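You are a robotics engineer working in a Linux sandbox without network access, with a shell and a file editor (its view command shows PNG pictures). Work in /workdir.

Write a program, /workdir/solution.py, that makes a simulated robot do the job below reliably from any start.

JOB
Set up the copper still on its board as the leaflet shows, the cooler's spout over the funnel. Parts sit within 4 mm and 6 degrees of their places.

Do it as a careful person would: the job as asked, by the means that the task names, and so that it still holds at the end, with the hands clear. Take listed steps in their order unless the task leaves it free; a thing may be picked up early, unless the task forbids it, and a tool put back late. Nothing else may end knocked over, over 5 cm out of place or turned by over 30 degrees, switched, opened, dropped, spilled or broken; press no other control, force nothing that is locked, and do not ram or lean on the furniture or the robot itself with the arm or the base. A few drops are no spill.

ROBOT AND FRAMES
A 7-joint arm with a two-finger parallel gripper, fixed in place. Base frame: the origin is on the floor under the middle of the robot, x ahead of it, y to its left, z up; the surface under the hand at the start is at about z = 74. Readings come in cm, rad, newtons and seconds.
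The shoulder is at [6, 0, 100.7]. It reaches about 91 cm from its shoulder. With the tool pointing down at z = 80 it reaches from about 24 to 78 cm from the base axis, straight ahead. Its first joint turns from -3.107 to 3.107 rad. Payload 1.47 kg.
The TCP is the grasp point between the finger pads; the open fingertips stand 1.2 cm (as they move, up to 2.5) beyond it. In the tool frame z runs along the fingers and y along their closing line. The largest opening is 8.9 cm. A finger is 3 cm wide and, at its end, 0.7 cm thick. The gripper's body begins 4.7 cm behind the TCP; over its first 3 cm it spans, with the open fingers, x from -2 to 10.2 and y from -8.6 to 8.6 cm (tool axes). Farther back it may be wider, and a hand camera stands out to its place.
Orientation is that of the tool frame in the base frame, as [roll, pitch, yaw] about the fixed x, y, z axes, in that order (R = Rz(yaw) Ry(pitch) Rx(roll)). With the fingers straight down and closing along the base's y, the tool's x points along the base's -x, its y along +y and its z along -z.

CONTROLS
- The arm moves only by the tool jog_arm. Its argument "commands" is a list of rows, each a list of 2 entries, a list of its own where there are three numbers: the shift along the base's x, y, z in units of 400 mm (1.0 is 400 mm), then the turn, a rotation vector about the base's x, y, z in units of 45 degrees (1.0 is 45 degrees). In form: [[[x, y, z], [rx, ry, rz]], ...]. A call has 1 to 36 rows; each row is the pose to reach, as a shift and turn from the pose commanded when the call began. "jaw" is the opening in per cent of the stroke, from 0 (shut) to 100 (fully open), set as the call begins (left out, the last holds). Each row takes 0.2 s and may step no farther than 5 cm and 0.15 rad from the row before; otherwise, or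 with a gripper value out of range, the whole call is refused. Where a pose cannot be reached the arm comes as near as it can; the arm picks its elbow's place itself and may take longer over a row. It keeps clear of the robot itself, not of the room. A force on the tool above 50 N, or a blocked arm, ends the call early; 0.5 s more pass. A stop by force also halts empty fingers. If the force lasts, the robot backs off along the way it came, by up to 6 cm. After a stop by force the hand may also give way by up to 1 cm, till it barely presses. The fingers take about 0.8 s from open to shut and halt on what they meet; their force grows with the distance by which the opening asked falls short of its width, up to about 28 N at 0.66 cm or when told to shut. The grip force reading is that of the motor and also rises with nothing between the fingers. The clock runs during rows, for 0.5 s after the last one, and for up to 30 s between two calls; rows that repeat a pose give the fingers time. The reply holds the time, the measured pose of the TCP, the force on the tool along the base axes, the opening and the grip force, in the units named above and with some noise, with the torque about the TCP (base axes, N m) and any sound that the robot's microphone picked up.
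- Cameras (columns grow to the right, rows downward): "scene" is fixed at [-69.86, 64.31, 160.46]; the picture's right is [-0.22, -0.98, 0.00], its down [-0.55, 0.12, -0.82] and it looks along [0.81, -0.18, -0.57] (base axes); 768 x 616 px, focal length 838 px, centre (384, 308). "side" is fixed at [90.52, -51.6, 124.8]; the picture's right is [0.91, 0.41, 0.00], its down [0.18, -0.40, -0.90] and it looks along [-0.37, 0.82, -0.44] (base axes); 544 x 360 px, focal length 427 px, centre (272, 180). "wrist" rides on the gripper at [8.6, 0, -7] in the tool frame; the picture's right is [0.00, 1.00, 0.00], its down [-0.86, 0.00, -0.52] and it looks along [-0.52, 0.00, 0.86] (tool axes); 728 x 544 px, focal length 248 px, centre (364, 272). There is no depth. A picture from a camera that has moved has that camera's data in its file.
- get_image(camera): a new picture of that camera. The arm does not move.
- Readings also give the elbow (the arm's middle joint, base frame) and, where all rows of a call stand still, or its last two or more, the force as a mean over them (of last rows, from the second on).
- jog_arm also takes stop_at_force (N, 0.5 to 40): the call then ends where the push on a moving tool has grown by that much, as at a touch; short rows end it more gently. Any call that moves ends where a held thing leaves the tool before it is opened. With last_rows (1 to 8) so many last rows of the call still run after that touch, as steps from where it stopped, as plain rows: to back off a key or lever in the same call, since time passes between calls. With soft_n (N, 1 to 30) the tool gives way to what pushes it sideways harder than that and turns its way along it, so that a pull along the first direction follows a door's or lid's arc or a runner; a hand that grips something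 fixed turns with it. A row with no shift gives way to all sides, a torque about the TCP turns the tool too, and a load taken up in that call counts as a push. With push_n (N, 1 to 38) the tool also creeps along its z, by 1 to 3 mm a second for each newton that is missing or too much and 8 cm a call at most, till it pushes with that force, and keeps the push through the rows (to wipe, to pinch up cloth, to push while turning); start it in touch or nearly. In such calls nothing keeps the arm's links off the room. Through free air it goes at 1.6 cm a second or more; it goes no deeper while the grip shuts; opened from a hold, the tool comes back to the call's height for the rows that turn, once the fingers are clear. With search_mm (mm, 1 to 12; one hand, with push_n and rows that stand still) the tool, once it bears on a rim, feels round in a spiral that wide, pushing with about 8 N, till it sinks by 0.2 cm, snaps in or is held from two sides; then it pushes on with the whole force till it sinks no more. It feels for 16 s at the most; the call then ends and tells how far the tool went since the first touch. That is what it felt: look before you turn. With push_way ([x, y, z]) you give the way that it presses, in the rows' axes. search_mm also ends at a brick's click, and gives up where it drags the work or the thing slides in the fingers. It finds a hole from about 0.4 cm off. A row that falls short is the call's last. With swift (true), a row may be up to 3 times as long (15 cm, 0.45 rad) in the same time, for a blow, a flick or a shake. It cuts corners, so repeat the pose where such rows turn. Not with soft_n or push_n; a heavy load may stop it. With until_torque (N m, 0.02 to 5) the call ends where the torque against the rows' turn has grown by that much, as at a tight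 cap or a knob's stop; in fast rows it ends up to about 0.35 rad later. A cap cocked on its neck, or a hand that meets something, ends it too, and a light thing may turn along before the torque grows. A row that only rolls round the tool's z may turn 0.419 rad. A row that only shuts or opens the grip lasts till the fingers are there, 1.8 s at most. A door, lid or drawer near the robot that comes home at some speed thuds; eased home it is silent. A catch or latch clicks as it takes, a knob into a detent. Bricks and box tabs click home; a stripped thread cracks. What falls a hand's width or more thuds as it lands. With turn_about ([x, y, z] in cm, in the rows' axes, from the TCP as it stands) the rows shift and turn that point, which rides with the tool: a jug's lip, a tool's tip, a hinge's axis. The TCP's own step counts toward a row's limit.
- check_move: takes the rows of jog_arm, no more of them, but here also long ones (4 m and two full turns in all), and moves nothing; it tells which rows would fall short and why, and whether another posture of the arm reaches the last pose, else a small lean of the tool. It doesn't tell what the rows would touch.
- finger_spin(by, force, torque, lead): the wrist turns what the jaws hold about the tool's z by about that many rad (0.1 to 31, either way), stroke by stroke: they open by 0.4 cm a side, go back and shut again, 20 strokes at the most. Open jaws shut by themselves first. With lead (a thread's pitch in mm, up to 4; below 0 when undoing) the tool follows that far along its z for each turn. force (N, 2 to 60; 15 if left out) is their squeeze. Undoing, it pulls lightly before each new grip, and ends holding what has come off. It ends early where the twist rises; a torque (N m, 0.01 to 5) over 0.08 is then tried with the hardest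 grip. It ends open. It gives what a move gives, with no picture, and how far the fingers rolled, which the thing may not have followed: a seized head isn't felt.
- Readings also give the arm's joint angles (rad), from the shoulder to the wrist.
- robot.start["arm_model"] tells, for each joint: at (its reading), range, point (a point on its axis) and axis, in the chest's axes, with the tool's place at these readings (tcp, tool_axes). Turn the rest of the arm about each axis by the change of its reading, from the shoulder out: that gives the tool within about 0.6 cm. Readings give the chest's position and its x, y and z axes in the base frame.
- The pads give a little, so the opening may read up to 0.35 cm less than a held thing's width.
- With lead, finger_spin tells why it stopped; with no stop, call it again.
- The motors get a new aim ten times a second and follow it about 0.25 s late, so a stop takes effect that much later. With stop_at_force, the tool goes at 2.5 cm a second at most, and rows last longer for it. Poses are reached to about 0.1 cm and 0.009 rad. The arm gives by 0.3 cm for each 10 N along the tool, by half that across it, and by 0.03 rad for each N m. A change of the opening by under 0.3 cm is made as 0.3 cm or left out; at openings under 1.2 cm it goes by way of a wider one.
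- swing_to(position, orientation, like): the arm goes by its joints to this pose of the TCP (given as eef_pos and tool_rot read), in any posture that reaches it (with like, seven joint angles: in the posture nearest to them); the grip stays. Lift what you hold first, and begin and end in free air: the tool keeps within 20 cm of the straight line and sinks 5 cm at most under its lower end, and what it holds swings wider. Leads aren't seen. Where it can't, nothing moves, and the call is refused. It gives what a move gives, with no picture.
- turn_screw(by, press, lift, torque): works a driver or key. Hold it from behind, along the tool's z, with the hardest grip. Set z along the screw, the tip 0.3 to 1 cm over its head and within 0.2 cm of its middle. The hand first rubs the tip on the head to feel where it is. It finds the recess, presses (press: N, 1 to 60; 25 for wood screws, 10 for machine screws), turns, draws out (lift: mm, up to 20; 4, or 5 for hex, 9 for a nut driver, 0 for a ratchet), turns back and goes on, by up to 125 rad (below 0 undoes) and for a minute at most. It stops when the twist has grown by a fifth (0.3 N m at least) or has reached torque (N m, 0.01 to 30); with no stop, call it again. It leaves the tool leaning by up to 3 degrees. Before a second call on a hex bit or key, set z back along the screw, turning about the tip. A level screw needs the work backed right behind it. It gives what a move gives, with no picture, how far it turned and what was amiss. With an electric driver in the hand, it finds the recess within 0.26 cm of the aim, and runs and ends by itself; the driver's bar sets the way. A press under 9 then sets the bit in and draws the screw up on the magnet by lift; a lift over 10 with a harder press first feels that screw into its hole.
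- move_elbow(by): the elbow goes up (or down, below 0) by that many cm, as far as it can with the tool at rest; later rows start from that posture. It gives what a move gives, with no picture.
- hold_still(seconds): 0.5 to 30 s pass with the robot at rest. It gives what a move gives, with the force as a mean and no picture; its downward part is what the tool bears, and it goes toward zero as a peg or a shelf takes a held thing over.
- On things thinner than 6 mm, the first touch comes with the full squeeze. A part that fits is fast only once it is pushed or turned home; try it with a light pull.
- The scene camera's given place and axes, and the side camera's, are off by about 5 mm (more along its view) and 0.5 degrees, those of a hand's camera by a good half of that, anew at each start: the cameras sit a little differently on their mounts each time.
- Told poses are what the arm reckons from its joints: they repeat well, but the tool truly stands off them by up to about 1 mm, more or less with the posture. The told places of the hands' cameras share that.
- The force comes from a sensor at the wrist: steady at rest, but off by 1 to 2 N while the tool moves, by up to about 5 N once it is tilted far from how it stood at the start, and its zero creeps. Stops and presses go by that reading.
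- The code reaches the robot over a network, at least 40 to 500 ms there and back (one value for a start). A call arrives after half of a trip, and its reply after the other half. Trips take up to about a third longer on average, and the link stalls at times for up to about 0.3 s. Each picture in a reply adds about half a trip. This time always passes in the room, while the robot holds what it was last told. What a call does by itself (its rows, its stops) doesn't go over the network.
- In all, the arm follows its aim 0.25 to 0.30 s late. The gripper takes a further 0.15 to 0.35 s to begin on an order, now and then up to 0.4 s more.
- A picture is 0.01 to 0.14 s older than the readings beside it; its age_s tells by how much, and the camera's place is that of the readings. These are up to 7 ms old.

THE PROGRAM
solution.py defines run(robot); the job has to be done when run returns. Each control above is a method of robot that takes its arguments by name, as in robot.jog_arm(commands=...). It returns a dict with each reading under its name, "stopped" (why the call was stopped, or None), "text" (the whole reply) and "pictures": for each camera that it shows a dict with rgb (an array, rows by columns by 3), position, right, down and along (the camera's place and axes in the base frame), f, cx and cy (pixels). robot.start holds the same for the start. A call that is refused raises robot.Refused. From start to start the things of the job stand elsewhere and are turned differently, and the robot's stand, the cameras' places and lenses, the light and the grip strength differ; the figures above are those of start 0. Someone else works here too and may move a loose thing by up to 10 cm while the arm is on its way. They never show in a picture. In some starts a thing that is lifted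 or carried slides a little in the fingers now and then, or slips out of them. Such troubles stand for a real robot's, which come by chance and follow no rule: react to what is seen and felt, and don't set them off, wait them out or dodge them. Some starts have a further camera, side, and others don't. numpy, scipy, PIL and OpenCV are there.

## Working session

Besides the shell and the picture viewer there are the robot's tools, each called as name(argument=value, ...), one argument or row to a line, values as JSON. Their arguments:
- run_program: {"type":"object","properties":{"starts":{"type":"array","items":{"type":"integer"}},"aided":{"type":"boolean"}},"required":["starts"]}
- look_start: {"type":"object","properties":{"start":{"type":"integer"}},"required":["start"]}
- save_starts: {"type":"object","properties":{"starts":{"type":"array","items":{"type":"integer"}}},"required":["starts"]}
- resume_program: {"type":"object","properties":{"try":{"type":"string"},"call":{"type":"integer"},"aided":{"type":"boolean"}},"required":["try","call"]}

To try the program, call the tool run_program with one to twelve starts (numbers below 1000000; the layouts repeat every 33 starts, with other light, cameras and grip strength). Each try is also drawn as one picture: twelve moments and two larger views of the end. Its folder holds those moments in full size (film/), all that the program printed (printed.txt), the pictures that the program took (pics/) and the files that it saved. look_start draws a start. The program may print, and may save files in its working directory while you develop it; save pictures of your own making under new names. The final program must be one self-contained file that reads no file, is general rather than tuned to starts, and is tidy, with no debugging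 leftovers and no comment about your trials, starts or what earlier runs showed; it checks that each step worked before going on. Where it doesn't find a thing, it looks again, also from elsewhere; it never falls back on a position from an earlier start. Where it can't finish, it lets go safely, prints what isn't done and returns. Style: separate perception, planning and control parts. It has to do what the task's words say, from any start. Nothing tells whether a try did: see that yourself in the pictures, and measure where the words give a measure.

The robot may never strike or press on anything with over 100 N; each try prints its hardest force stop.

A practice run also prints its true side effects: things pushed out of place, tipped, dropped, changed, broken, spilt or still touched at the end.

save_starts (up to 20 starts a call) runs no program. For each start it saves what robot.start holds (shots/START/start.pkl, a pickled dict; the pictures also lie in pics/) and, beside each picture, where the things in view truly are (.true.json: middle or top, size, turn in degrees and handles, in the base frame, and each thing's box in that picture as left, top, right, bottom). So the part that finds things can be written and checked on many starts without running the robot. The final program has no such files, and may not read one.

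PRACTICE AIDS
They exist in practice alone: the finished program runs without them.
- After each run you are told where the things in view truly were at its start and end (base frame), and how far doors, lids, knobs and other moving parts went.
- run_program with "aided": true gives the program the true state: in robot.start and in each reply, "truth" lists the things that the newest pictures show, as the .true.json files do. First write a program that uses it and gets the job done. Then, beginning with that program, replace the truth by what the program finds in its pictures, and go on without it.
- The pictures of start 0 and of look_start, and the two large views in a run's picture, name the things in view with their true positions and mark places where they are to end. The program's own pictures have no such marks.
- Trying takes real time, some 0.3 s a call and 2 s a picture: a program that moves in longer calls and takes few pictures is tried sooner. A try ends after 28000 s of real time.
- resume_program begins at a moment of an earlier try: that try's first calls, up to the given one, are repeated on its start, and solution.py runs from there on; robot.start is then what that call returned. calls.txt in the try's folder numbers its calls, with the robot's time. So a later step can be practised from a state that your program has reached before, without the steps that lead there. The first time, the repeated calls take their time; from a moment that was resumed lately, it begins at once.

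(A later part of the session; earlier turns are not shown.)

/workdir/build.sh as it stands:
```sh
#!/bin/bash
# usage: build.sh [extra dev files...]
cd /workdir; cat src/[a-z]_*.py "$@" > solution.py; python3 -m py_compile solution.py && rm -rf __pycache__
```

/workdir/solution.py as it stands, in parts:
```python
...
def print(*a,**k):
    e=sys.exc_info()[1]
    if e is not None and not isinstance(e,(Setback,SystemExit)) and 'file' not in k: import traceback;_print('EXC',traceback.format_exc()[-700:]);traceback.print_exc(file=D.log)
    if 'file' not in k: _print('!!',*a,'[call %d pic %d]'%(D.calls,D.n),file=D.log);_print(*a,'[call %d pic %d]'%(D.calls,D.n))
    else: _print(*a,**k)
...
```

run_program(
  starts=[369,345,346,349,350,351,352,358,359,361],
  aided=true,
)

```text
start 369: the program ran to its end; ended at 528 s after 207 calls; force stops 0; side effects: none; picture: runs/030_start369/film.png
truly, at the start (base frame, cm): still board middle [57.1, -19.3, 75.1], turned -89.0 degrees; spirit burner middle [47.8, 5.5, 76.1], turned -108.0 degrees; wick holder middle [39.8, -8.9, 75.7], turned -113.0 degrees; iron stand middle [60.0, 10.8, 77.9], turned 85.0 degrees; clay heat dish middle [44.0, 28.6, 75.0], turned 76.0 degrees; still pot middle [34.3, 8.0, 78.2], turned -114.0 degrees; herb column middle [31.2, -31.3, 76.9], turned -151.0 degrees; lavender basket middle [39.1, -18.4, 77.0], turned -83.0 degrees; onion helmet middle [42.1, -28.7, 77.7], turned -118.0 degrees; collecting flask middle [30.5, -59.3, 76.8], turned 154.0 degrees; enamel funnel middle [32.7, -19.0, 76.3], turned -90.0 degrees; cooler pedestal middle [60.8, -48.2, 78.6], turned 51.0 degrees; cooler bucket middle [46.6, -49.4, 78.3], turned -89.0 degrees; cooling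 coil middle [34.2, -48.7, 79.8], turned -150.0 degrees; swan neck pipe middle [47.2, -61.0, 80.1], turned 180.0 degrees; dial thermometer middle [44.6, -11.6, 75.7], turned 180.0 degrees
truly, at the end (base frame, cm): still board middle [57.1, -19.3, 75.1], turned -89.0 degrees; spirit burner middle [56.9, -6.9, 77.7], turned -92.0 degrees; wick holder middle [57.0, -6.9, 80.1], turned -112.0 degrees; iron stand middle [56.9, -6.8, 79.5], turned 92.0 degrees; clay heat dish middle [56.9, -6.8, 83.8], turned 1.0 degrees; still pot middle [56.9, -6.8, 88.0], turned -137.0 degrees; herb column middle [57.0, -6.9, 93.9], turned -119.0 degrees; lavender basket middle [57.0, -6.8, 95.6], turned -66.0 degrees; onion helmet middle [57.0, -6.9, 99.3], turned -87.0 degrees; collecting flask middle [57.5, -35.1, 78.4], turned -160.0 degrees; enamel funnel middle [57.6, -35.1, 81.6], turned -29.0 degrees; cooler pedestal middle [57.4, -26.4, 80.2], turned 67.0 degrees; cooler bucket middle [57.4, -28.8, 88.5], turned -89.0 degrees; cooling coil middle [57.4, -26.5, 91.1], turned -119.0 degrees; swan neck pipe middle [57.2, -16.8, 101.4], turned -89.0 degrees; dial thermometer middle [57.1, -7.0, 106.5], turned 151.0 degrees
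The still is set up. [call 207 pic 60]
real 1225s [call 207 pic 60]

start 345: the program ran to its end; ended at 575 s after 203 calls; force stops 0; side effects: none; picture: runs/030_start345/film.png
truly, at the start (base frame, cm): still board middle [59.0, -17.9, 75.1], turned -94.0 degrees; spirit burner middle [42.1, -6.7, 76.1], turned -25.0 degrees; wick holder middle [34.0, 17.8, 75.7], turned 159.0 degrees; iron stand middle [70.0, 16.1, 77.9], turned 176.0 degrees; clay heat dish middle [49.4, 29.3, 75.0], turned -8.0 degrees; still pot middle [38.4, 6.6, 78.2], turned -87.0 degrees; herb column middle [44.9, -15.2, 76.9], turned 174.0 degrees; lavender basket middle [42.7, -23.8, 77.0], turned -83.0 degrees; onion helmet middle [43.5, -34.8, 77.7], turned -94.0 degrees; collecting flask middle [31.5, -28.6, 76.8], turned 62.0 degrees; enamel funnel middle [32.7, -19.0, 76.3], turned -90.0 degrees; cooler pedestal middle [58.2, -45.3, 78.6], turned 161.0 degrees; cooler bucket middle [44.0, -48.4, 78.3], turned -108.0 degrees; cooling coil middle [30.6, -45.9, 79.8], turned 128.0 degrees; swan neck pipe middle [47.2, -61.0, 80.1], turned 180.0 degrees; dial thermometer middle [50.8, 9.9, 75.7], turned -88.0 degrees
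truly, at the end (base frame, cm): still board middle [59.0, -17.9, 75.1], turned -94.0 degrees; spirit burner middle [60.1, -5.4, 77.7], turned 15.0 degrees; wick holder middle [60.1, -5.4, 80.1], turned 80.0 degrees; iron stand middle [60.1, -5.3, 79.5], turned 176.0 degrees; clay heat dish middle [60.0, -5.4, 83.8], turned -58.0 degrees; still pot middle [60.1, -5.4, 88.0], turned -106.0 degrees; herb column middle [60.2, -5.4, 93.9], turned -176.0 degrees; lavender basket middle [60.1, -5.4, 95.6], turned -57.0 degrees; onion helmet middle [60.1, -5.4, 99.3], turned -51.0 degrees; collecting flask middle [57.8, -33.6, 78.4], turned 72.0 degrees; enamel funnel middle [57.8, -33.6, 81.6], turned -34.0 degrees; cooler pedestal middle [58.5, -24.9, 80.2], turned 173.0 degrees; cooler bucket middle [58.4, -27.2, 88.5], turned -95.0 degrees; cooling coil middle [58.5, -24.9, 91.1], turned 169.0 degrees; swan neck pipe middle [59.3, -15.1, 101.4], turned -95.0 degrees; dial thermometer middle [60.2, -5.3, 106.5], turned -167.0 degrees
The still is set up. [call 203 pic 59]
real 1254s [call 203 pic 59]

start 346: the program ran to its end; ended at 533 s after 202 calls; force stops 0; side effects: none; picture: runs/030_start346/film.png
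truly, at the start (base frame, cm): still board middle [55.3, 38.3, 75.1], turned -53.0 degrees; spirit burner middle [49.7, 3.0, 76.1], turned -134.0 degrees; wick holder middle [43.1, 18.6, 75.7], turned -32.0 degrees; iron stand middle [35.0, 63.4, 77.9], turned 56.0 degrees; clay heat dish middle [18.5, 68.6, 75.0], turned 128.0 degrees; still pot middle [21.7, 48.2, 78.2], turned -42.0 degrees; herb column middle [29.5, 39.3, 76.9], turned 30.0 degrees; lavender basket middle [48.4, 23.8, 77.0], turned -57.0 degrees; onion helmet middle [54.1, 14.7, 77.7], turned -53.0 degrees; collecting flask middle [76.0, 23.3, 76.8], turned -133.0 degrees; enamel funnel middle [26.2, 21.6, 75.9], turned 139.0 degrees; cooler pedestal middle [86.4, 15.5, 78.6], turned 77.0 degrees; cooler bucket middle [66.3, 5.9, 78.3], turned -28.0 degrees; cooling coil middle [61.9, -6.7, 79.8], turned -44.0 degrees; swan neck pipe middle [76.5, -2.7, 80.1], turned -135.0 degrees; dial thermometer middle [38.6, 30.3, 75.7], turned -132.0 degrees
truly, at the end (base frame, cm): still board middle [55.3, 38.3, 75.1], turned -53.0 degrees; spirit burner middle [47.9, 48.3, 77.7], turned -52.0 degrees; wick holder middle [48.0, 48.4, 80.1], turned -10.0 degrees; iron stand middle [47.7, 48.4, 79.5], turned 37.0 degrees; clay heat dish middle [47.7, 48.4, 83.8], turned 104.0 degrees; still pot middle [47.7, 48.3, 88.0], turned -65.0 degrees; herb column middle [47.7, 48.3, 93.9], turned 22.0 degrees; lavender basket middle [47.8, 48.3, 95.6], turned -34.0 degrees; onion helmet middle [47.7, 48.2, 99.3], turned -16.0 degrees; collecting flask middle [64.8, 25.8, 78.4], turned -125.0 degrees; enamel funnel middle [64.9, 25.8, 81.6], turned 116.0 degrees; cooler pedestal middle [59.5, 32.8, 80.2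], turned 100.0 degrees; cooler bucket middle [61.1, 31.1, 88.5], turned -50.0 degrees; cooling coil middle [59.6, 32.8, 91.1], turned -7.0 degrees; swan neck pipe middle [53.7, 40.6, 101.4], turned -52.0 degrees; dial thermometer middle [47.7, 48.3, 106.5], turned -139.0 degrees
The still is set up. [call 202 pic 58]
real 1288s [call 202 pic 58]

start 349: the program ran to its end; ended at 622 s after 219 calls; force stops 0; side effects: none; picture: runs/030_start349/film.png
truly, at the start (base frame, cm): still board middle [55.9, 30.3, 75.1], turned -52.0 degrees; spirit burner middle [26.3, 49.9, 76.1], turned -32.0 degrees; wick holder middle [28.4, 21.1, 75.7], turned 127.0 degrees; iron stand middle [43.0, 57.4, 77.9], turned 42.0 degrees; clay heat dish middle [25.9, 69.5, 75.0], turned -139.0 degrees; still pot middle [26.1, 32.8, 78.2], turned -39.0 degrees; herb column middle [43.4, 22.3, 76.9], turned -44.0 degrees; lavender basket middle [48.8, 13.5, 77.0], turned -45.0 degrees; onion helmet middle [55.3, 9.0, 77.7], turned -48.0 degrees; collecting flask middle [45.1, 6.1, 76.8], turned 78.0 degrees; enamel funnel middle [35.9, 24.9, 75.9], turned -51.0 degrees; cooler pedestal middle [86.1, 11.3, 78.6], turned -52.0 degrees; cooler bucket middle [73.6, 3.3, 78.3], turned -19.0 degrees; cooling coil middle [64.6, -9.3, 79.8], turned 8.0 degrees; swan neck pipe middle [80.1, -6.2, 80.1], turned -135.0 degrees; dial thermometer middle [59.8, -1.5, 75.7], turned 107.0 degrees
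truly, at the end (base frame, cm): still board middle [55.9, 30.3, 75.1], turned -52.0 degrees; spirit burner middle [48.2, 40.3, 77.7], turned -69.0 degrees; wick holder middle [48.3, 40.3, 80.1], turned 171.0 degrees; iron stand middle [48.1, 40.2, 79.5], turned 38.0 degrees; clay heat dish middle [48.2, 40.2, 83.8], turned 125.0 degrees; still pot middle [48.2, 40.3, 88.0], turned -61.0 degrees; herb column middle [48.2, 40.2, 93.9], turned -36.0 degrees; lavender basket middle [48.1, 40.2, 95.6], turned -22.0 degrees; onion helmet middle [48.2, 40.2, 99.3], turned -27.0 degrees; collecting flask middle [65.5, 18.0, 78.4], turned 86.0 degrees; enamel funnel middle [65.6, 17.9, 81.6], turned -74.0 degrees; cooler pedestal middle [60.3, 24.8, 80.2], turned -44.0 degrees; cooler bucket middle [61.7, 22.9, 88.5], turned -52.0 degrees; cooling coil middle [60.3, 24.8, 91.1], turned 46.0 degrees; swan neck pipe middle [54.3, 32.5, 101.4], turned -52.0 degrees; dial thermometer middle [48.2, 40.1, 106.5], turned -155.0 degrees
Setback: the fingers missed the dish. [call 62 pic 18]
The still is set up. [call 219 pic 63]
real 1333s [call 219 pic 63]

start 350: the program ran to its end; ended at 546 s after 198 calls; force stops 0; side effects: none; picture: runs/030_start350/film.png
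truly, at the start (base frame, cm): still board middle [59.2, 34.1, 75.1], turned -46.0 degrees; spirit burner middle [33.9, 26.9, 76.1], turned -51.0 degrees; wick holder middle [39.2, 21.4, 75.7], turned -172.0 degrees; iron stand middle [34.4, 60.8, 77.9], turned -149.0 degrees; clay heat dish middle [13.0, 47.9, 75.0], turned -19.0 degrees; still pot middle [23.2, 33.1, 78.2], turned -144.0 degrees; herb column middle [46.7, 28.0, 76.9], turned -31.0 degrees; lavender basket middle [54.3, 20.8, 77.0], turned -25.0 degrees; onion helmet middle [58.8, 10.9, 77.7], turned -53.0 degrees; collecting flask middle [54.2, 1.6, 76.8], turned 160.0 degrees; enamel funnel middle [39.2, 9.2, 75.9], turned -127.0 degrees; cooler pedestal middle [88.6, 12.5, 78.6], turned -68.0 degrees; cooler bucket middle [72.5, 5.5, 78.3], turned -35.0 degrees; cooling coil middle [62.4, -9.8, 79.8], turned 129.0 degrees; swan neck pipe middle [80.1, -6.2, 80.1], turned -135.0 degrees; dial thermometer middle [42.8, 16.7, 75.7], turned 129.0 degrees
truly, at the end (base frame, cm): still board middle [59.2, 34.1, 75.1], turned -46.0 degrees; spirit burner middle [50.5, 43.2, 77.7], turned -66.0 degrees; wick holder middle [50.6, 43.2, 80.1], turned -173.0 degrees; iron stand middle [50.5, 43.2, 79.5], turned -135.0 degrees; clay heat dish middle [50.5, 43.2, 83.8], turned 26.0 degrees; still pot middle [50.5, 43.1, 88.0], turned -159.0 degrees; herb column middle [50.5, 43.2, 93.9], turned -16.0 degrees; lavender basket middle [50.5, 43.1, 95.6], turned -10.0 degrees; onion helmet middle [50.6, 43.2, 99.3], turned -24.0 degrees; collecting flask middle [70.0, 22.9, 78.4], turned 174.0 degrees; enamel funnel middle [70.1, 22.9, 81.6], turned -173.0 degrees; cooler pedestal middle [64.1, 29.1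, 80.2], turned -54.0 degrees; cooler bucket middle [65.7, 27.5, 88.5], turned -45.0 degrees; cooling coil middle [64.2, 29.1, 91.1], turned 173.0 degrees; swan neck pipe middle [57.4, 36.2, 101.4], turned -46.0 degrees; dial thermometer middle [50.6, 43.1, 106.5], turned 173.0 degrees
The still is set up. [call 198 pic 59]
real 1279s [call 198 pic 59]

start 351: the program ran to its end; ended at 666 s after 227 calls; force stops 0; side effects: none; picture: runs/030_start351/film.png
truly, at the start (base frame, cm): still board middle [56.4, -13.2, 75.1], turned -85.0 degrees; spirit burner middle [42.7, 11.1, 76.1], turned -83.0 degrees; wick holder middle [27.9, 24.1, 75.7], turned 87.0 degrees; iron stand middle [67.2, 23.7, 77.9], turned 53.0 degrees; clay heat dish middle [38.8, 25.5, 75.0], turned 35.0 degrees; still pot middle [31.1, 7.5, 78.2], turned -14.0 degrees; herb column middle [35.8, -6.1, 76.9], turned -83.0 degrees; lavender basket middle [25.4, -22.6, 77.0], turned 27.0 degrees; onion helmet middle [35.7, -27.4, 77.7], turned 54.0 degrees; collecting flask middle [34.0, -16.5, 76.8], turned 117.0 degrees; enamel funnel middle [42.8, -44.9, 75.9], turned 71.0 degrees; cooler pedestal middle [63.5, -48.6, 78.6], turned -21.0 degrees; cooler bucket middle [41.7, -66.1, 78.3], turned -153.0 degrees; cooling coil middle [31.8, -43.1, 79.8], turned -55.0 degrees; swan neck pipe middle [42.2, -56.0, 80.1], turned 180.0 degrees; dial thermometer middle [42.5, -16.7, 75.7], turned 144.0 degrees
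truly, at the end (base frame, cm): still board middle [56.4, -13.2, 75.1], turned -85.0 degrees; spirit burner middle [55.4, -0.7, 77.7], turned -94.0 degrees; wick holder middle [55.5, -0.7, 80.1], turned 49.0 degrees; iron stand middle [55.3, -0.6, 79.5], turned 95.0 degrees; clay heat dish middle [55.3, -0.6, 83.8], turned -50.0 degrees; still pot middle [55.4, -0.7, 88.0], turned -24.0 degrees; herb column middle [55.3, -0.7, 93.9], turned -63.0 degrees; lavender basket middle [55.2, -0.7, 95.6], turned 80.0 degrees; onion helmet middle [55.3, -0.7, 99.3], turned 105.0 degrees; collecting flask middle [57.8, -28.8, 78.4], turned 122.0 degrees; enamel funnel middle [57.9, -28.8, 81.6], turned -1.0 degrees; cooler pedestal middle [57.1, -20.2, 80.2], turned -2.0 degrees; cooler bucket middle [57.3, -22.5, 88.5], turned -85.0 degrees; cooling coil middle [57.0, -20.1, 91.1], turned -19.0 degrees; swan neck pipe middle [56.1, -10.4, 101.4], turned -85.0 degrees; dial thermometer middle [55.2, -0.8, 106.5], turned 149.0 degrees
Setback: the arm did not get through (stopped in row 6: the held thing left the tool; the commanded pose is now the measured one). [call 132 pic 38]
The still is set up. [call 227 pic 67]
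real 1381s [call 227 pic 67]

start 352: the program ran to its end; ended at 534 s after 203 calls; force stops 0; side effects: none; picture: runs/030_start352/film.png
truly, at the start (base frame, cm): still board middle [60.5, 33.6, 75.1], turned -45.0 degrees; spirit burner middle [35.2, 65.3, 76.1], turned -25.0 degrees; wick holder middle [36.9, 46.2, 75.7], turned 43.0 degrees; iron stand middle [55.9, 64.1, 77.9], turned 138.0 degrees; clay heat dish middle [16.7, 59.6, 75.0], turned -123.0 degrees; still pot middle [28.2, 39.4, 78.2], turned 65.0 degrees; herb column middle [44.4, 27.8, 76.9], turned -41.0 degrees; lavender basket middle [53.8, 23.0, 77.0], turned 53.0 degrees; onion helmet middle [61.6, 12.6, 77.7], turned -22.0 degrees; collecting flask middle [57.8, 0.8, 76.8], turned -76.0 degrees; enamel funnel middle [49.9, 9.6, 75.9], turned 10.0 degrees; cooler pedestal middle [84.4, 12.9, 78.6], turned -110.0 degrees; cooler bucket middle [74.3, 6.3, 78.3], turned -45.0 degrees; cooling coil middle [68.3, -3.4, 79.8], turned -55.0 degrees; swan neck pipe middle [83.6, -2.7, 80.1], turned -135.0 degrees; dial thermometer middle [37.3, 17.7, 75.7], turned -4.0 degrees
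truly, at the end (base frame, cm): still board middle [60.5, 33.6, 75.1], turned -45.0 degrees; spirit burner middle [51.6, 42.4, 77.7], turned -39.0 degrees; wick holder middle [51.6, 42.4, 80.1], turned 28.0 degrees; iron stand middle [51.7, 42.5, 79.5], turned 45.0 degrees; clay heat dish middle [51.7, 42.5, 83.8], turned -123.0 degrees; still pot middle [51.7, 42.5, 88.0], turned 57.0 degrees; herb column middle [51.7, 42.4, 93.9], turned -11.0 degrees; lavender basket middle [51.7, 42.4, 95.6], turned 68.0 degrees; onion helmet middle [51.7, 42.5, 99.3], turned 7.0 degrees; collecting flask middle [71.5, 22.5, 78.4], turned -76.0 degrees; enamel funnel middle [71.6, 22.5, 81.6], turned 10.0 degrees; cooler pedestal middle [65.5, 28.7, 80.2], turned -110.0 degrees; cooler bucket middle [67.1, 27.0, 88.5], turned -45.0 degrees; cooling coil middle [65.4, 28.7, 91.1], turned -25.0 degrees; swan neck pipe middle [58.6, 35.6, 101.4], turned -45.0 degrees; dial thermometer middle [51.6, 42.5, 106.5], turned -34.0 degrees
The still is set up. [call 203 pic 60]
real 1254s [call 203 pic 60]

start 358: the program ran to its end; ended at 565 s after 215 calls; force stops 0; side effects: none; picture: runs/030_start358/film.png
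truly, at the start (base frame, cm): still board middle [52.4, -19.3, 75.1], turned -90.0 degrees; spirit burner middle [38.9, -12.3, 76.1], turned 127.0 degrees; wick holder middle [31.6, -23.5, 75.7], turned 134.0 degrees; iron stand middle [59.0, 11.1, 77.9], turned -99.0 degrees; clay heat dish middle [35.8, 21.9, 75.0], turned 12.0 degrees; still pot middle [32.5, 1.5, 78.2], turned -83.0 degrees; herb column middle [39.2, -21.1, 76.9], turned 78.0 degrees; lavender basket middle [36.7, -33.6, 77.0], turned -91.0 degrees; onion helmet middle [26.6, -32.7, 77.7], turned -106.0 degrees; collecting flask middle [36.5, -75.6, 76.8], turned 59.0 degrees; enamel funnel middle [31.1, -14.6, 75.9], turned -83.0 degrees; cooler pedestal middle [55.9, -46.8, 78.6], turned 158.0 degrees; cooler bucket middle [43.5, -52.3, 78.3], turned -81.0 degrees; cooling coil middle [29.3, -52.1, 79.8], turned 98.0 degrees; swan neck pipe middle [42.2, -66.0, 80.1], turned 180.0 degrees; dial thermometer middle [40.9, -41.3, 75.7], turned 167.0 degrees
truly, at the end (base frame, cm): still board middle [52.4, -19.3, 75.1], turned -90.0 degrees; spirit burner middle [52.3, -6.9, 77.7], turned -173.0 degrees; wick holder middle [52.3, -6.9, 80.1], turned 119.0 degrees; iron stand middle [52.2, -6.9, 79.5], turned -89.0 degrees; clay heat dish middle [52.2, -6.9, 83.8], turned -2.0 degrees; still pot middle [52.3, -6.9, 88.0], turned -94.0 degrees; herb column middle [52.3, -6.9, 93.9], turned 93.0 degrees; lavender basket middle [52.3, -6.9, 95.6], turned -64.0 degrees; onion helmet middle [52.3, -6.9, 99.3], turned -61.0 degrees; collecting flask middle [52.5, -35.0, 78.4], turned 68.0 degrees; enamel funnel middle [52.5, -35.0, 81.6], turned -127.0 degrees; cooler pedestal middle [52.5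, -26.3, 80.2], turned 173.0 degrees; cooler bucket middle [52.5, -28.7, 88.5], turned -90.0 degrees; cooling coil middle [52.5, -26.3, 91.1], turned 129.0 degrees; swan neck pipe middle [52.4, -16.6, 101.4], turned -89.0 degrees; dial thermometer middle [52.3, -6.8, 106.5], turned 167.0 degrees
Setback: the fingers missed the basket. [call 94 pic 28]
The still is set up. [call 215 pic 63]
real 1342s [call 215 pic 63]

start 359: the program ran to its end; ended at 560 s after 203 calls; force stops 0; side effects: none; picture: runs/030_start359/film.png
truly, at the start (base frame, cm): still board middle [60.4, -25.2, 75.1], turned -84.0 degrees; spirit burner middle [40.9, -11.0, 76.1], turned 178.0 degrees; wick holder middle [32.5, -33.5, 75.7], turned 69.0 degrees; iron stand middle [74.7, 5.5, 77.9], turned -98.0 degrees; clay heat dish middle [51.5, 18.9, 75.0], turned -122.0 degrees; still pot middle [35.6, 0.5, 78.2], turned -102.0 degrees; herb column middle [44.0, -19.2, 76.9], turned -82.0 degrees; lavender basket middle [39.8, -31.0, 77.0], turned 165.0 degrees; onion helmet middle [40.6, -41.5, 77.7], turned -87.0 degrees; collecting flask middle [32.2, -39.7, 76.8], turned -99.0 degrees; enamel funnel middle [29.3, -16.0, 75.9], turned -60.0 degrees; cooler pedestal middle [68.7, -55.9, 78.6], turned -119.0 degrees; cooler bucket middle [49.2, -55.7, 78.3], turned 94.0 degrees; cooling coil middle [35.9, -52.5, 79.8], turned -131.0 degrees; swan neck pipe middle [47.2, -66.0, 80.1], turned 180.0 degrees; dial thermometer middle [57.4, -0.5, 75.7], turned -28.0 degrees
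truly, at the end (base frame, cm): still board middle [60.4, -25.2, 75.1], turned -84.0 degrees; spirit burner middle [59.2, -12.8, 77.7], turned -145.0 degrees; wick holder middle [59.3, -12.9, 80.1], turned 135.0 degrees; iron stand middle [59.2, -12.8, 79.5], turned -174.0 degrees; clay heat dish middle [59.2, -12.8, 83.8], turned -175.0 degrees; still pot middle [59.2, -12.7, 88.0], turned -110.0 degrees; herb column middle [59.3, -12.8, 93.9], turned -61.0 degrees; lavender basket middle [59.2, -12.8, 95.6], turned -159.0 degrees; onion helmet middle [59.2, -12.8, 99.3], turned -52.0 degrees; collecting flask middle [62.1, -40.8, 78.4], turned -93.0 degrees; enamel funnel middle [62.2, -40.9, 81.6], turned -106.0 degrees; cooler pedestal middle [61.3, -32.1, 80.2], turned -98.0 degrees; cooler bucket middle [61.5, -34.4, 88.5], turned -84.0 degrees; cooling coil middle [61.3, -32.2, 91.1], turned -95.0 degrees; swan neck pipe middle [60.3, -22.5, 101.4], turned -84.0 degrees; dial thermometer middle [59.2, -12.7, 106.5], turned -52.0 degrees
The still is set up. [call 203 pic 59]
real 1313s [call 203 pic 59]

start 361: the program ran to its end; ended at 530 s after 205 calls; force stops 0; side effects: none; picture: runs/030_start361/film.png
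truly, at the start (base frame, cm): still board middle [61.8, 28.1, 75.1], turned -53.0 degrees; spirit burner middle [37.9, 22.5, 76.1], turned -54.0 degrees; wick holder middle [33.3, 45.7, 75.7], turned -160.0 degrees; iron stand middle [43.4, 53.8, 77.9], turned 83.0 degrees; clay heat dish middle [19.6, 48.9, 75.0], turned -67.0 degrees; still pot middle [27.6, 29.1, 78.2], turned -67.0 degrees; herb column middle [45.0, 17.8, 76.9], turned -113.0 degrees; lavender basket middle [57.1, 11.9, 77.0], turned -47.0 degrees; onion helmet middle [63.0, 4.1, 77.7], turned -57.0 degrees; collecting flask middle [54.2, -1.8, 76.8], turned 61.0 degrees; enamel funnel middle [48.6, 6.7, 75.9], turned -98.0 degrees; cooler pedestal middle [87.1, 10.0, 78.6], turned -166.0 degrees; cooler bucket middle [76.4, -2.6, 78.3], turned -42.0 degrees; cooling coil middle [66.5, -8.5, 79.8], turned 56.0 degrees; swan neck pipe middle [83.6, -9.7, 80.1], turned -135.0 degrees; dial thermometer middle [34.7, 14.1, 75.7], turned 117.0 degrees
truly, at the end (base frame, cm): still board middle [61.8, 28.1, 75.1], turned -53.0 degrees; spirit burner middle [54.3, 38.1, 77.7], turned 43.0 degrees; wick holder middle [54.4, 38.1, 80.1], turned 146.0 degrees; iron stand middle [54.2, 38.1, 79.5], turned 127.0 degrees; clay heat dish middle [54.2, 38.1, 83.8], turned -164.0 degrees; still pot middle [54.1, 38.1, 88.0], turned -87.0 degrees; herb column middle [54.1, 38.1, 93.9], turned -106.0 degrees; lavender basket middle [54.1, 38.1, 95.6], turned -25.0 degrees; onion helmet middle [54.1, 38.1, 99.3], turned -20.0 degrees; collecting flask middle [71.3, 15.6, 78.4], turned 68.0 degrees; enamel funnel middle [71.3, 15.7, 81.6], turned -60.0 degrees; cooler pedestal middle [66.1, 22.5, 80.2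], turned -144.0 degrees; cooler bucket middle [67.4, 20.7, 88.5], turned -55.0 degrees; cooling coil middle [66.0, 22.6, 91.1], turned 93.0 degrees; swan neck pipe middle [60.1, 30.4, 101.4], turned -53.0 degrees; dial thermometer middle [54.3, 38.1, 106.5], turned 65.0 degrees
The still is set up. [call 205 pic 59]
real 1233s [call 205 pic 59]
```

```bash
cd /workdir; awk '/== dish/{c++} c==1||c==2' runs/030_start349/log.txt | cut -c1-200 | head -24; echo; awk '/== basket/{c++} c==1||c==2' runs/030_start358/log.txt | cut -c1-200 | head -24; echo; grep -B3 -A22 "held thing left" runs/030_start351/log.txt | cut -c1-200 | head -40
```

```text
== dish call 55 632s tilt 27 [ 1.21 69.4  77.51 -0.42  0.47  0.  ] [ 0.65 59.61 86.3   0.27  0.47  0.  ] q3 0.0
  call 56 jog_arm {'jaw': 23.1} -> [32.73 62.72 83.8 ] F [ 0.4 -0.3 -0.5] open 2.04 0.0  q [0.91 0.79 0.2  1.36 0.4  0.92 0.02]
 [pic 17 call 57 640s]
  follow dish sc 1.16 sup 0.96 n 362 moved [-0.01  0.04  0.04] 0.0deg err [0.06 0.02 0.02] lean 0.0/0
  call 58 jog_arm {'stop_at_force': 4.0} -> [30.33 65.06 76.98] F [-0.1 -0.4 -0.3] open 2.04 0.1 
  call 60 jog_arm {'jaw': 0.0} -> [30.35 65.07 77.13] F [ 0.1 -0.4 -0.2] open 0.0 16.8  q [0.98 0.93 0.18 1.31 0.43 0.81 0.01]
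  call 61 jog_arm {'jaw': 23.1} -> [30.35 65.07 77.13] F [ 0.1 -0.4 -0.1] open 2.08 0.1  q [0.98 0.93 0.18 1.31 0.43 0.81 0.01]
!! Setback: the fingers missed the dish. [call 62 pic 18]
 [pic 18 call 64 657s]
 [pic 19 call 66 661s]
 [pic 20 call 68 666s]
  at_seat dish sc 0.12 sup 0.30 n 107 moved [ 0.51 -0.17  0.  ] 0.0deg err [ 16.44 -36.5    8.78] lean 0.0/0
  _sight dish sc 1.15 sup 0.92 n 704  err [ 0.03 -0.12  0.02] lean 0.0/0 at [32.23 76.38 74.02] 1s
== dish call 68 672s tilt 27 [ 1.28 75.02 77.54  1.08 -0.47  0.  ] [ 0.87 59.2  86.3  -0.21 -0.47  0.  ] q3 0.3
  call 69 jog_arm {'jaw': 23.1} -> [25.43 69.56 83.79] F [0.1 0.1 0.2] open 2.08 0.1  q [ 1.32  0.76  0.02  1.45 -0.49  0.57 -0.65]
 [pic 21 call 70 679s]
  follow dish sc 1.07 sup 0.87 n 366 moved [-0.06  0.01 -0.02] 0.0deg err [-0.03 -0.11 -0.  ] lean 0.0/0
  call 71 jog_arm {'stop_at_force': 4.0} -> [27.83 72.02 77.03] F [ 0.  -0.3  0.2] open 2.08 0.0 
  call 73 jog_arm {'jaw': 0.0} -> [27.82 71.99 77.14] F [ 0.  -0.4  0. ] open 1.08 21.0  q [ 1.3   0.99  0.02  1.26 -0.49  0.53 -0.67]
 [pic 22 call 76 711s]
  in_hand dish sc 0.93 sup 0.93 n 378 moved [-0.03  0.1  -0.41] 4.4deg err [ 0.04 -0.03  0.  ] lean 4.4/4
  settle stand sc 0.78 sup 0.78 n 423 moved [ 0.01  0.02 -0.  ] 0.1deg err [ 0.05 -0.   -0.04] lean 0.0/0 dyaw 0.2
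 [pic 23 call 78 722s]
  in_hand dish sc 0.88 sup 0.88 n 377 moved [-0.01  0.09 -0.43] 4.5deg err [0.04 0.05 0.06] lean 0.2/0

== basket call 88 784s tilt 0 [-0.83 45.54 81.    0.05  0.    0.  ] [-0.15 46.81 99.49 -0.11  0.   -0.  ] q3 -0.1
  call 89 jog_arm {'jaw': 42.8} -> [ 36.65 -33.62  87.92] F [0.  0.2 0.2] open 3.8 0.0  q [-0.42  0.07 -0.41  2.23  0.04  0.85 -0.08]
 [pic 27 call 90 795s]
  follow basket sc 1.04 sup 0.85 n 162 moved [-0.01  0.03  0.  ] 0.0deg err [-0.03 -0.03  0.01] lean 0.0/0
  call 91 jog_arm {'stop_at_force': 4.0} -> [ 36.72 -33.66  81.09] F [ 0.2 -0.2  0.1] open 3.8 0.0 
  call 92 jog_arm {'jaw': 0.0} -> [ 36.71 -33.65  81.08] F [ 0.1 -0.1  0.1] open 0.0 16.5  q [-0.44  0.22 -0.39  2.29  0.14  0.65 -0.15]
  call 93 jog_arm {'jaw': 42.8} -> [ 36.71 -33.65  81.08] F [ 0.2 -0.1  0.3] open 3.8 0.0  q [-0.44  0.22 -0.39  2.29  0.14  0.65 -0.15]
!! Setback: the fingers missed the basket. [call 94 pic 28]
  call 95 swing_to {} -> [ 36.67 -33.65  87.96] F [-0.4 -0.1 -0.1] open 3.8 0.1  q [-0.67  0.07 -0.17  2.23  0.01  0.84 -0.06]
  call 96 swing_to {} -> [ 36.66 -33.65  87.95] F [ 0.3 -0.1  0.1] open 3.8 0.1  q [-0.67  0.07 -0.17  2.23  0.02  0.84 -0.06]
 [pic 28 call 98 823s]
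 [pic 29 call 100 830s]
  call 101 swing_to {} -> [ 38.   -35.14  98.04] F [0.1 0.  0. ] open 3.8 0.1  q [-0.49  0.03 -0.5   2.    0.39  1.18 -1.82]
  call 102 swing_to {} -> [ 38.   -35.15  98.04] F [ 0.2 -0.1  0.1] open 3.8 0.1  q [-0.49  0.03 -0.5   2.    0.39  1.18 -1.82]
 [pic 30 call 104 849s]
  at_seat basket sc 0.06 sup 0.15 n 7 moved [-0.62 -0.48 -0.  ] 0.0deg err [10.98 22.51 18.49] lean 0.0/0
  _sight basket sc 1.01 sup 0.81 n 277  err [-0.07  0.07 -0.  ] lean 0.0/0 at [ 40.63 -29.83  74.  ] 4s
== basket call 104 859s tilt 0 [-0.71 45.71 80.99 -0.07  0.    0.  ] [-0.15 46.81 99.49 -0.11  0.   -0.  ] q3 0.1
  call 105 jog_arm {'jaw': 42.8} -> [ 40.66 -29.79  87.98] F [ 0.3 -0.2 -0.1] open 3.8 0.1  q [-0.68  0.07 -0.03  2.23  0.    0.84  0.08]
 [pic 31 call 106 881s]
  follow basket sc 1.04 sup 0.85 n 164 moved [ 0.05 -0.05  0.  ] 0.0deg err [-0.02  0.02 -0.  ] lean 0.0/0
  call 107 jog_arm {'stop_at_force': 4.0} -> [ 40.66 -29.91  81.06] F [0. 0. 0.] open 3.8 0.0 
  call 108 jog_arm {'jaw': 0.0} -> [ 40.65 -29.9   81.05] F [-0.2 -0.1  0. ] open 1.39 20.9  q [-0.68  0.21 -0.03  2.28  0.01  0.65  0.07]
 [pic 32 call 111 908s]

  follow funnel sc 1.04 sup 0.90 n 150 moved [-0.04  0.02  0.  ] 0.0deg err [ 0.08 -0.07  0.01] lean 0.0/0
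  call 129 jog_arm {'stop_at_force': 4.0} -> [ 42.79 -45.    78.07] F [0.  0.1 0.1] open 6.8 0.1 
  call 130 jog_arm {'jaw': 0.0} -> [ 42.84 -44.99  78.1 ] F [0.2 0.5 2.7] open 4.29 26.7  q [-0.67  0.62 -0.25  1.75  0.2   0.79 -0.49]
  call 132 jog_arm {} -> [ 45.77 -42.67  84.59] F [ 0.   0.  -0.1] open 2.67 0.9 stopped in row 6: the held thing left the tool; the commande q [-0.6   0.52 -0.26  1.71  0.15  0.93 -0.41]
!! Setback: the arm did not get through (stopped in row 6: the held thing left the tool; the commanded pose is now the measured one). [call 132 pic 38]
  call 133 jog_arm {'jaw': 0.0} -> [ 45.79 -42.69  84.58] F [0.  0.2 0.1] open 0.0 20.3  q [-0.6   0.52 -0.26  1.71  0.15  0.93 -0.41]
 [pic 38 call 136 988s]
 [pic 39 call 138 995s]
 [pic 40 call 140 1004s]
  at_seat funnel sc -0.19 sup 0.10 n 187 moved [0.06 0.03 0.  ] 0.0deg err [14.05  9.49  6.14] lean 0.0/66
  _sight funnel sc 0.72 sup 0.67 n 238  err [-0.07  0.02  0.14] lean 68.8/66 at [ 42.14 -39.05  74.86] 12s
  call 141 swing_to {} -> [ 47.16 -44.1   98.06] F [ 0.1 -0.2 -0.2] open 0.0 20.1  q [-0.4   0.48 -0.39  1.42 -0.18  1.27  1.63]
  call 142 swing_to {} -> [ 47.11 -44.14  98.  ] F [-0.5 -0.2 -0.2] open 0.0 19.7  q [-0.58  0.46 -0.15  1.42 -0.29  1.28  1.7 ]
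 [pic 41 call 144 1045s]
 [pic 42 call 146 1052s]
 [pic 43 call 148 1061s]
  at_seat funnel sc -0.17 sup 0.11 n 221 moved [-0.03 -0.06 -0.  ] 0.0deg err [13.97  9.4   6.14] lean 0.0/66
  _sight funnel sc 0.64 sup 0.60 n 307  err [-0.1  -0.01  0.09] lean 69.6/66 at [ 42.09 -39.08  74.83] 22s
== funnel call 148 1091s tilt 60 [-0.76 54.22 77.33 -1.96  0.07 -0.17] [-0.53 59.38 83.71 -1.48  0.    1.05] q3 -0.1
  call 149 jog_arm {'jaw': 76.6} -> [ 46.03 -36.63  84.16] F [ 0.1 -0.2  0.1] open 6.83 0.1  q [-0.54  0.4  -0.16  1.9  -0.16  0.86  2.14]
 [pic 44 call 150 1118s]
  follow funnel sc 1.02 sup 0.80 n 199 moved [ 0.03 -0.06 -0.  ] 1.1deg err [-0.09 -0.06  0.12] lean 68.5/66
  call 151 jog_arm {'stop_at_force': 4.0} -> [ 45.07 -37.62  77.43] F [-0.1  0.  -0.2] open 6.83 0.1 
  call 152 jog_arm {'jaw': 0.0} -> [ 45.1  -37.62  77.46] F [ 0.  -0.1 -0.2] open 4.08 26.5  q [-0.6   0.52 -0.13  1.94 -0.15  0.69  2.13]
 [pic 45 call 155 1140s]
  in_hand funnel sc 0.52 sup 0.52 n 102 moved [ 0.04  0.06 -0.09] 0.5deg err [-0.03 -0.06 -0.13] lean 0.2/2
  settle flask sc 0.71 sup 0.71 n 267 moved [0.03 0.03 0.01] 0.0deg err [ 0.02 -0.01 -0.05] lean 0.0/0
```

```bash
cd /workdir; cp -r src dev/src_bak9; ./build.sh; cp solution.py /tmp/before_tidy.py; awk 'length>120' solution.py | wc -l; for f in src/a_head.py src/b_shapes.py src/c_hand.py src/d_see.py; do awk -v f=$f 'length>120{print f":"NR": "$0}' $f; done
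```

```text
61
src/b_shapes.py:17:     return Lathe([(0, 1.5, None), (radius, 1.5, None), (radius, 1.6, None, E), (0, 1.6, None)], at=(along, 0, 0), outlined=False)
src/b_shapes.py:33:         Lathe([(4.0, 7.2, None, E), (5.6, 7.2, 'iron', E), (5.6, 7.8, 'iron', E), (4.15, 7.8, 'iron', E), (4.0, 7.6, 'iron')],
src/b_shapes.py:37:         (0, 0, 'clay'), (3.9, 0, 'clay'), (3.9, 0.6, 'clay'), (5.6, 0.6, 'clay'), (5.8, 0.9, 'clay'), (5.8, 2.0, 'clay', E),
src/b_shapes.py:40:         (0, 0, 'copper'), (4.2, 0, 'copper'), (5.27, 1.3, 'copper'), (5.8, 2.9, 'copper'), (5.8, 3.5, 'copper'), (5.6, 4.45, 'copper'),
src/b_shapes.py:44:         (1.97, 0, 'copper'), (2.3, 0, 'copper', E), (2.5, 0.3, 'copper'), (2.5, 1.1, 'copper'), (2.9, 1.15, 'copper', E),
src/b_shapes.py:51:         (2.88, 1.65, 'copper'), (3.42, 2.5, 'copper'), (3.6, 3.25, 'copper'), (3.37, 4.1, 'copper'), (2.55, 5.05, 'copper'),
src/b_shapes.py:59:         (0.4, 0, 'white'), (0.82, 0, 'white', E), (0.82, 1.5, None), (1.2, 1.5, 'white'), (2.2, 3.0, 'white', E), (2.2, 3.8, 'white', E),
src/b_shapes.py:63:         (2.1, 7.0, 'beech'), (2.5, 7.4, 'beech'), (4.0, 8.1, 'beech', E), (4.0, 9.2, 'beech', E), (3.22, 9.2, 'beech', E),
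src/b_shapes.py:72:         Lathe([(0, 6.3, None), (0.5, 6.3, 'copper'), (0.5, 9.2, None), (1.15, 9.7, 'brass', E), (1.15, 11.6, 'brass', E),
src/b_shapes.py:75:         Tube([(-8.7, 0, 8.87), (-3.5, 0, 10.6), (4.2, 0, 8.92), (8.7, 0, 6.45), (9.73, 0, 4.5), (9.75, 0, 1.7)], 0.6, 'copper'),
src/b_shapes.py:76:         Lathe([(0, 5.8, None), (0.6, 5.8, None), (0.6, 7.0, None), (1.15, 7.0, 'brass'), (1.15, 7.3, 'brass', E), (1.0, 7.3, 'brass'), (1.0, 10.6, 'brass', E),
src/b_shapes.py:78:         Lathe([(0, 0, None), (0.6, 0, None), (0.6, 1.2, None), (1.15, 1.2, 'brass', E), (1.15, 1.65, 'brass', E), (0, 1.65, None)], at=(9.75, 0, 0), outlined=False)),
src/b_shapes.py:85:     'rack': Shape(Block((-7.5, -2, 0), (7.5, 2, 1.6), 'oak', 'top'), rack_hole(-5, 0.7), rack_hole(0, 0.42), rack_hole(5, 0.9)),
src/b_shapes.py:215:          spares=(in_bend((1.4, 9.53), (-2.6, 10.4)), in_bend((-7.4, 9.3), (-4.2, 10.37)), in_bend((8.0, 6.83), (4.9, 8.54)))),
src/c_hand.py:79: BODY_POINTS = np.vstack([box_points((-2.6, -5.1, -10), (2.6, 5.1, -4.7), 1.8), box_points((-5.7, -2, -12), (-3, 2, -8), 2.0),
src/c_hand.py:80:                          box_points((7.5, -1.5, -10), (10.9, 1.5, -5.8), 1.7), box_points((4, -1.5, -13), (8, 1.5, -10), 3.0)])
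src/c_hand.py:124:         step = (motion @ np.linalg.solve(motion.swapaxes(1, 2) @ motion + 0.002 * np.eye(6), error[..., None]))[..., 0] * ease
src/c_hand.py:139:     """The joint angles with which the arm follows a path from its first pose; None where it cannot, or would twist itself up."""
src/d_see.py:131:             self._cache['colours'] = {name: (254 * value / (value + rival[name]) - 127).astype(np.int8) for name, value in near.items()}
src/d_see.py:288:     return Sighting(frame, float(found.sum() / max(len(found), 20)), len(found), np.sqrt(np.diag(np.linalg.inv(normal))))
src/d_see.py:331:         scores = sum(edge_scores(limbs, base, pictures, base @ turns, [*blockers, (body, frame)], slack) for slack in (0, 2))
src/d_see.py:341:     best = sorted(pictures, key=lambda picture: -picture.shows(points).mean() / np.linalg.norm(picture.eye - frame[:3, 3]))[:count]
src/d_see.py:357:                 points, pull, offset, clear = edge_terms(picture, SHAPES[name], frame, blockers_of(things, name), reach, 4.0)
src/d_see.py:360:                 row[:, 6 + 3 * index:9 + 3 * index] = np.c_[pull[:, :2], np.cross(points - frame[:3, 3], pull)[:, 2] * has_yaw(name)]
src/d_see.py:365:         step = robust_step(np.vstack(rows), np.concatenate(offsets), np.concatenate(strength), reach, stiffness, moved, 8)[0]
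src/d_see.py:380:             if at[2, 3] > BENCH + 5 or np.linalg.norm(at[:2, 3] - place[:2]) < SHAPES[name].size + SHAPES[other].size + 12]
```

```bash
cd /workdir; for f in src/e_find.py src/f_plan.py src/g_control.py; do awk -v f=$f 'length>120{print f":"NR": "$0}' $f; done; python3 - <<'E'
import ast,re
s=open('/workdir/solution.py').read();t=ast.parse(s)
names=set()
for n in ast.walk(t):
    if isinstance(n,(ast.FunctionDef,ast.ClassDef)): names.add(n.name)
for n in t.body:
    if isinstance(n,ast.Assign):
        for x in ast.walk(n.targets[0]):
            if isinstance(x,ast.Name): names.add(x.id)
    if isinstance(n,(ast.Import,ast.ImportFrom)):
        for a in n.names: names.add(a.asname or a.name)
for k in sorted(names):
    if len(re.findall(r'\b'+k+r'\b',s))<2: print('unused',k)
for f in ast.walk(t):
    if isinstance(f,ast.FunctionDef):
        used={x.id for x in ast.walk(f) if isinstance(x,ast.Name) and isinstance(x.ctx,ast.Load)}
        st={x.id for x in ast.walk(f) if isinstance(x,ast.Name) and isinstance(x.ctx,ast.Store)}
        for a in [a.arg for a in f.args.args]+list(st):
            if a not in used and a not in('self','_'): print(f.name,'unused',a)
E
```

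```text
src/e_find.py:31:             self._pixels[height] = [picture.pixels(picture.project(self.places + height * UP)) for picture in self.pictures]
src/e_find.py:62:         """How well the colours fit a thing that rests like this, with its middle over each cell and bare floor round it."""
src/e_find.py:78:         grey = np.uint8((self.layer('bench', 0) > 0.25) & (np.linalg.norm(self.places[:, :2], axis=1) > 27).reshape(self.form))
src/e_find.py:96:             yield best.max(), [shifted(rests[k], self.places[cells[k]] + floors[cells[k]] * UP - apply(rests[k], shape.middle) * [1, 1, 0])
src/e_find.py:143:         """Fits a thing near this pose, resting as the pose has it; legs and a spout are sought anew in several pictures only."""
src/e_find.py:148:         sighting = track(shape, frame, pictures, shifted(frame, grid(*[steps(reach, reach / 7)] * 2, [0])), freedom, blockers)
src/e_find.py:156:             sighting = refine(shape, swivel(shape, sighting.frame, pictures, SWIVELS[name], blockers), pictures, freedom, blockers, reaches=(2, 1.5))
src/e_find.py:158:             seen = refine(limbs, sighting.frame, pictures, np.zeros(6), [*blockers, (body, sighting.frame)], reaches=(1.5,))
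src/e_find.py:202:         others = {'board': self.things['board']} if seated else without(self.things, name, 'rack', *['cradle'] * (name == 'pipe'))
src/e_find.py:204:         blockers, on_board = blockers_of(self.things, name, frame), over('board', self.things, apply(frame, shape.middle[None]))[0]
src/e_find.py:253:         """The best sighting of a thing where it last stood, or in its first few ways: upright, tipped over, and both on the board."""
src/e_find.py:264:                 other = self.seek(name, overview, rests_of(name) if tipped else [pose(0.4 * UP * (name == 'cradle'))], on_board,
src/e_find.py:313:         feet = [apply(frame, SHAPES[name].skin(1.0)[0]) for name, frame in self.things.items() if self.certainty[name] > SURE]
src/e_find.py:335:                 if other in STEP_OF and np.linalg.norm(frame[:2, 3] - place) < SHAPES[name].size + SHAPES[other].size + 12]
src/e_find.py:342:         borne = [step for step in STEPS if sightings.get(step.part) and step.part not in gone and misfit(step, self.things) < 2]
src/e_find.py:356:         sags, swings = grid(steps(0.04 * loose, 0.02), [0], [0]), grid(steps(0.36 * loose, 0.12), steps(0.36, 0.12), [0])
src/e_find.py:357:         offsets, slides = grid(steps(0.6, 0.2), steps(0.2, 0.1), [0]), grid(steps(0.8, 0.2), [0], np.arange(-0.6, 2.1, 0.2))
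src/e_find.py:361:             options = np.vstack([shifted(turned(frame, rot_of(axes @ turn), apply(frame, pivot)), shifts @ axes.T) for turn in turns])
src/f_plan.py:65:         return pose(self.start[:3, 3] * (1 - share) + self.end[:3, 3] * share, rot_of(turn * share) @ self.start[:3, :3])
src/f_plan.py:172:                 cost = abs(tilt) * (2.2 if grip.pinch else 1.2) + max(0.0, -rotation[2, 0]) + 1.5 * abs(roll - grip.rolls[0])
src/f_plan.py:333:     return {**things, **{earlier.part: things['board'] @ pose(earlier.place) for earlier in STEPS[:STEPS.index(STEP_OF[step.part])]}}
src/f_plan.py:379:     return first_of(transfer for transfer in islice(filter(None, transfers), 4) if helps({**things, part: transfer.goal}))
src/f_plan.py:423:     rests = [rest for rest in ways_to_rest(step.part, things[step.part]) if lean - 2.2 < lean_of(rest) < min(lean + leeway, 2.6)]
src/f_plan.py:424:     return (first_of(plan_transfer(holder, things, tool, joints) for holder in holders if holder.grip.band is not step.grip.band)
src/f_plan.py:471:     return [np.array([bearing + side * offset, distance, height, side * twist, 0, lean]) for offset, distance, height, twist, lean in rows]
src/f_plan.py:476:     rows = [(offset, 34, 95, twist, -0.3) for offset, twist in ((-1.1, 0), (-0.65, 1.2), (-0.2, -1.2), (0.2, 1.2), (0.65, -1.2), (1.1, 0))]
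src/f_plan.py:478:     return [np.array([bearing + offset, distance, height, twist, 0, lean]) for offset, distance, height, twist, lean in rows]
src/f_plan.py:487:         return [np.array([bearing + side * 0.16, 65 + 8 * far, top + 1, -side * 0.6, 0, -0.38 - 0.22 * far]) for side in (0, 1, -1)]
src/f_plan.py:493:     for rise, out in sorted(grid(np.arange(0, 25, 3.0), np.arange(0, 13, 3.0)).tolist(), key=lambda shift: shift[0] + 1.4 * shift[1]):
src/g_control.py:69:             rows = [[((mark[:3, 3] - now[:3, 3]) / 40).tolist(), (vector_of(mark[:3, :3] @ now[:3, :3].T) / (np.pi / 4)).tolist()]
src/g_control.py:106:         self._call(self.robot.swing_to, position=tool[:3, 3].tolist(), orientation=angles.tolist(), like=posture.tolist())
src/g_control.py:162:             arm.feel_along([(from_polar([now[0], min(now[1], 58), max(now[2] + 1, high[2]), *now[3:]]), 0.5)], 2 * TOUCH)
src/g_control.py:224:                                      (survey_views(self.bearing, 1), self.middle, 66), (other_views(self.bearing), self.middle, 66)):
src/g_control.py:296:         arm.feel_along([(backed_off(pick, 4.5), 0.5), (backed_off(pick, 0.6), 0.5), (backed_off(pick, -grip.deeper), 0.2)])
src/g_control.py:389:             marks = [(min(short, step.rise - 0.8), 0.4), (step.entry + 0.3, 0.4), (0.4, 0.15 + 0.03 * step.entry), (-0.8, 0.12)]
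unused CAMERA_PLACE
unused CAMERA_SIGHT
edges unused eye
```

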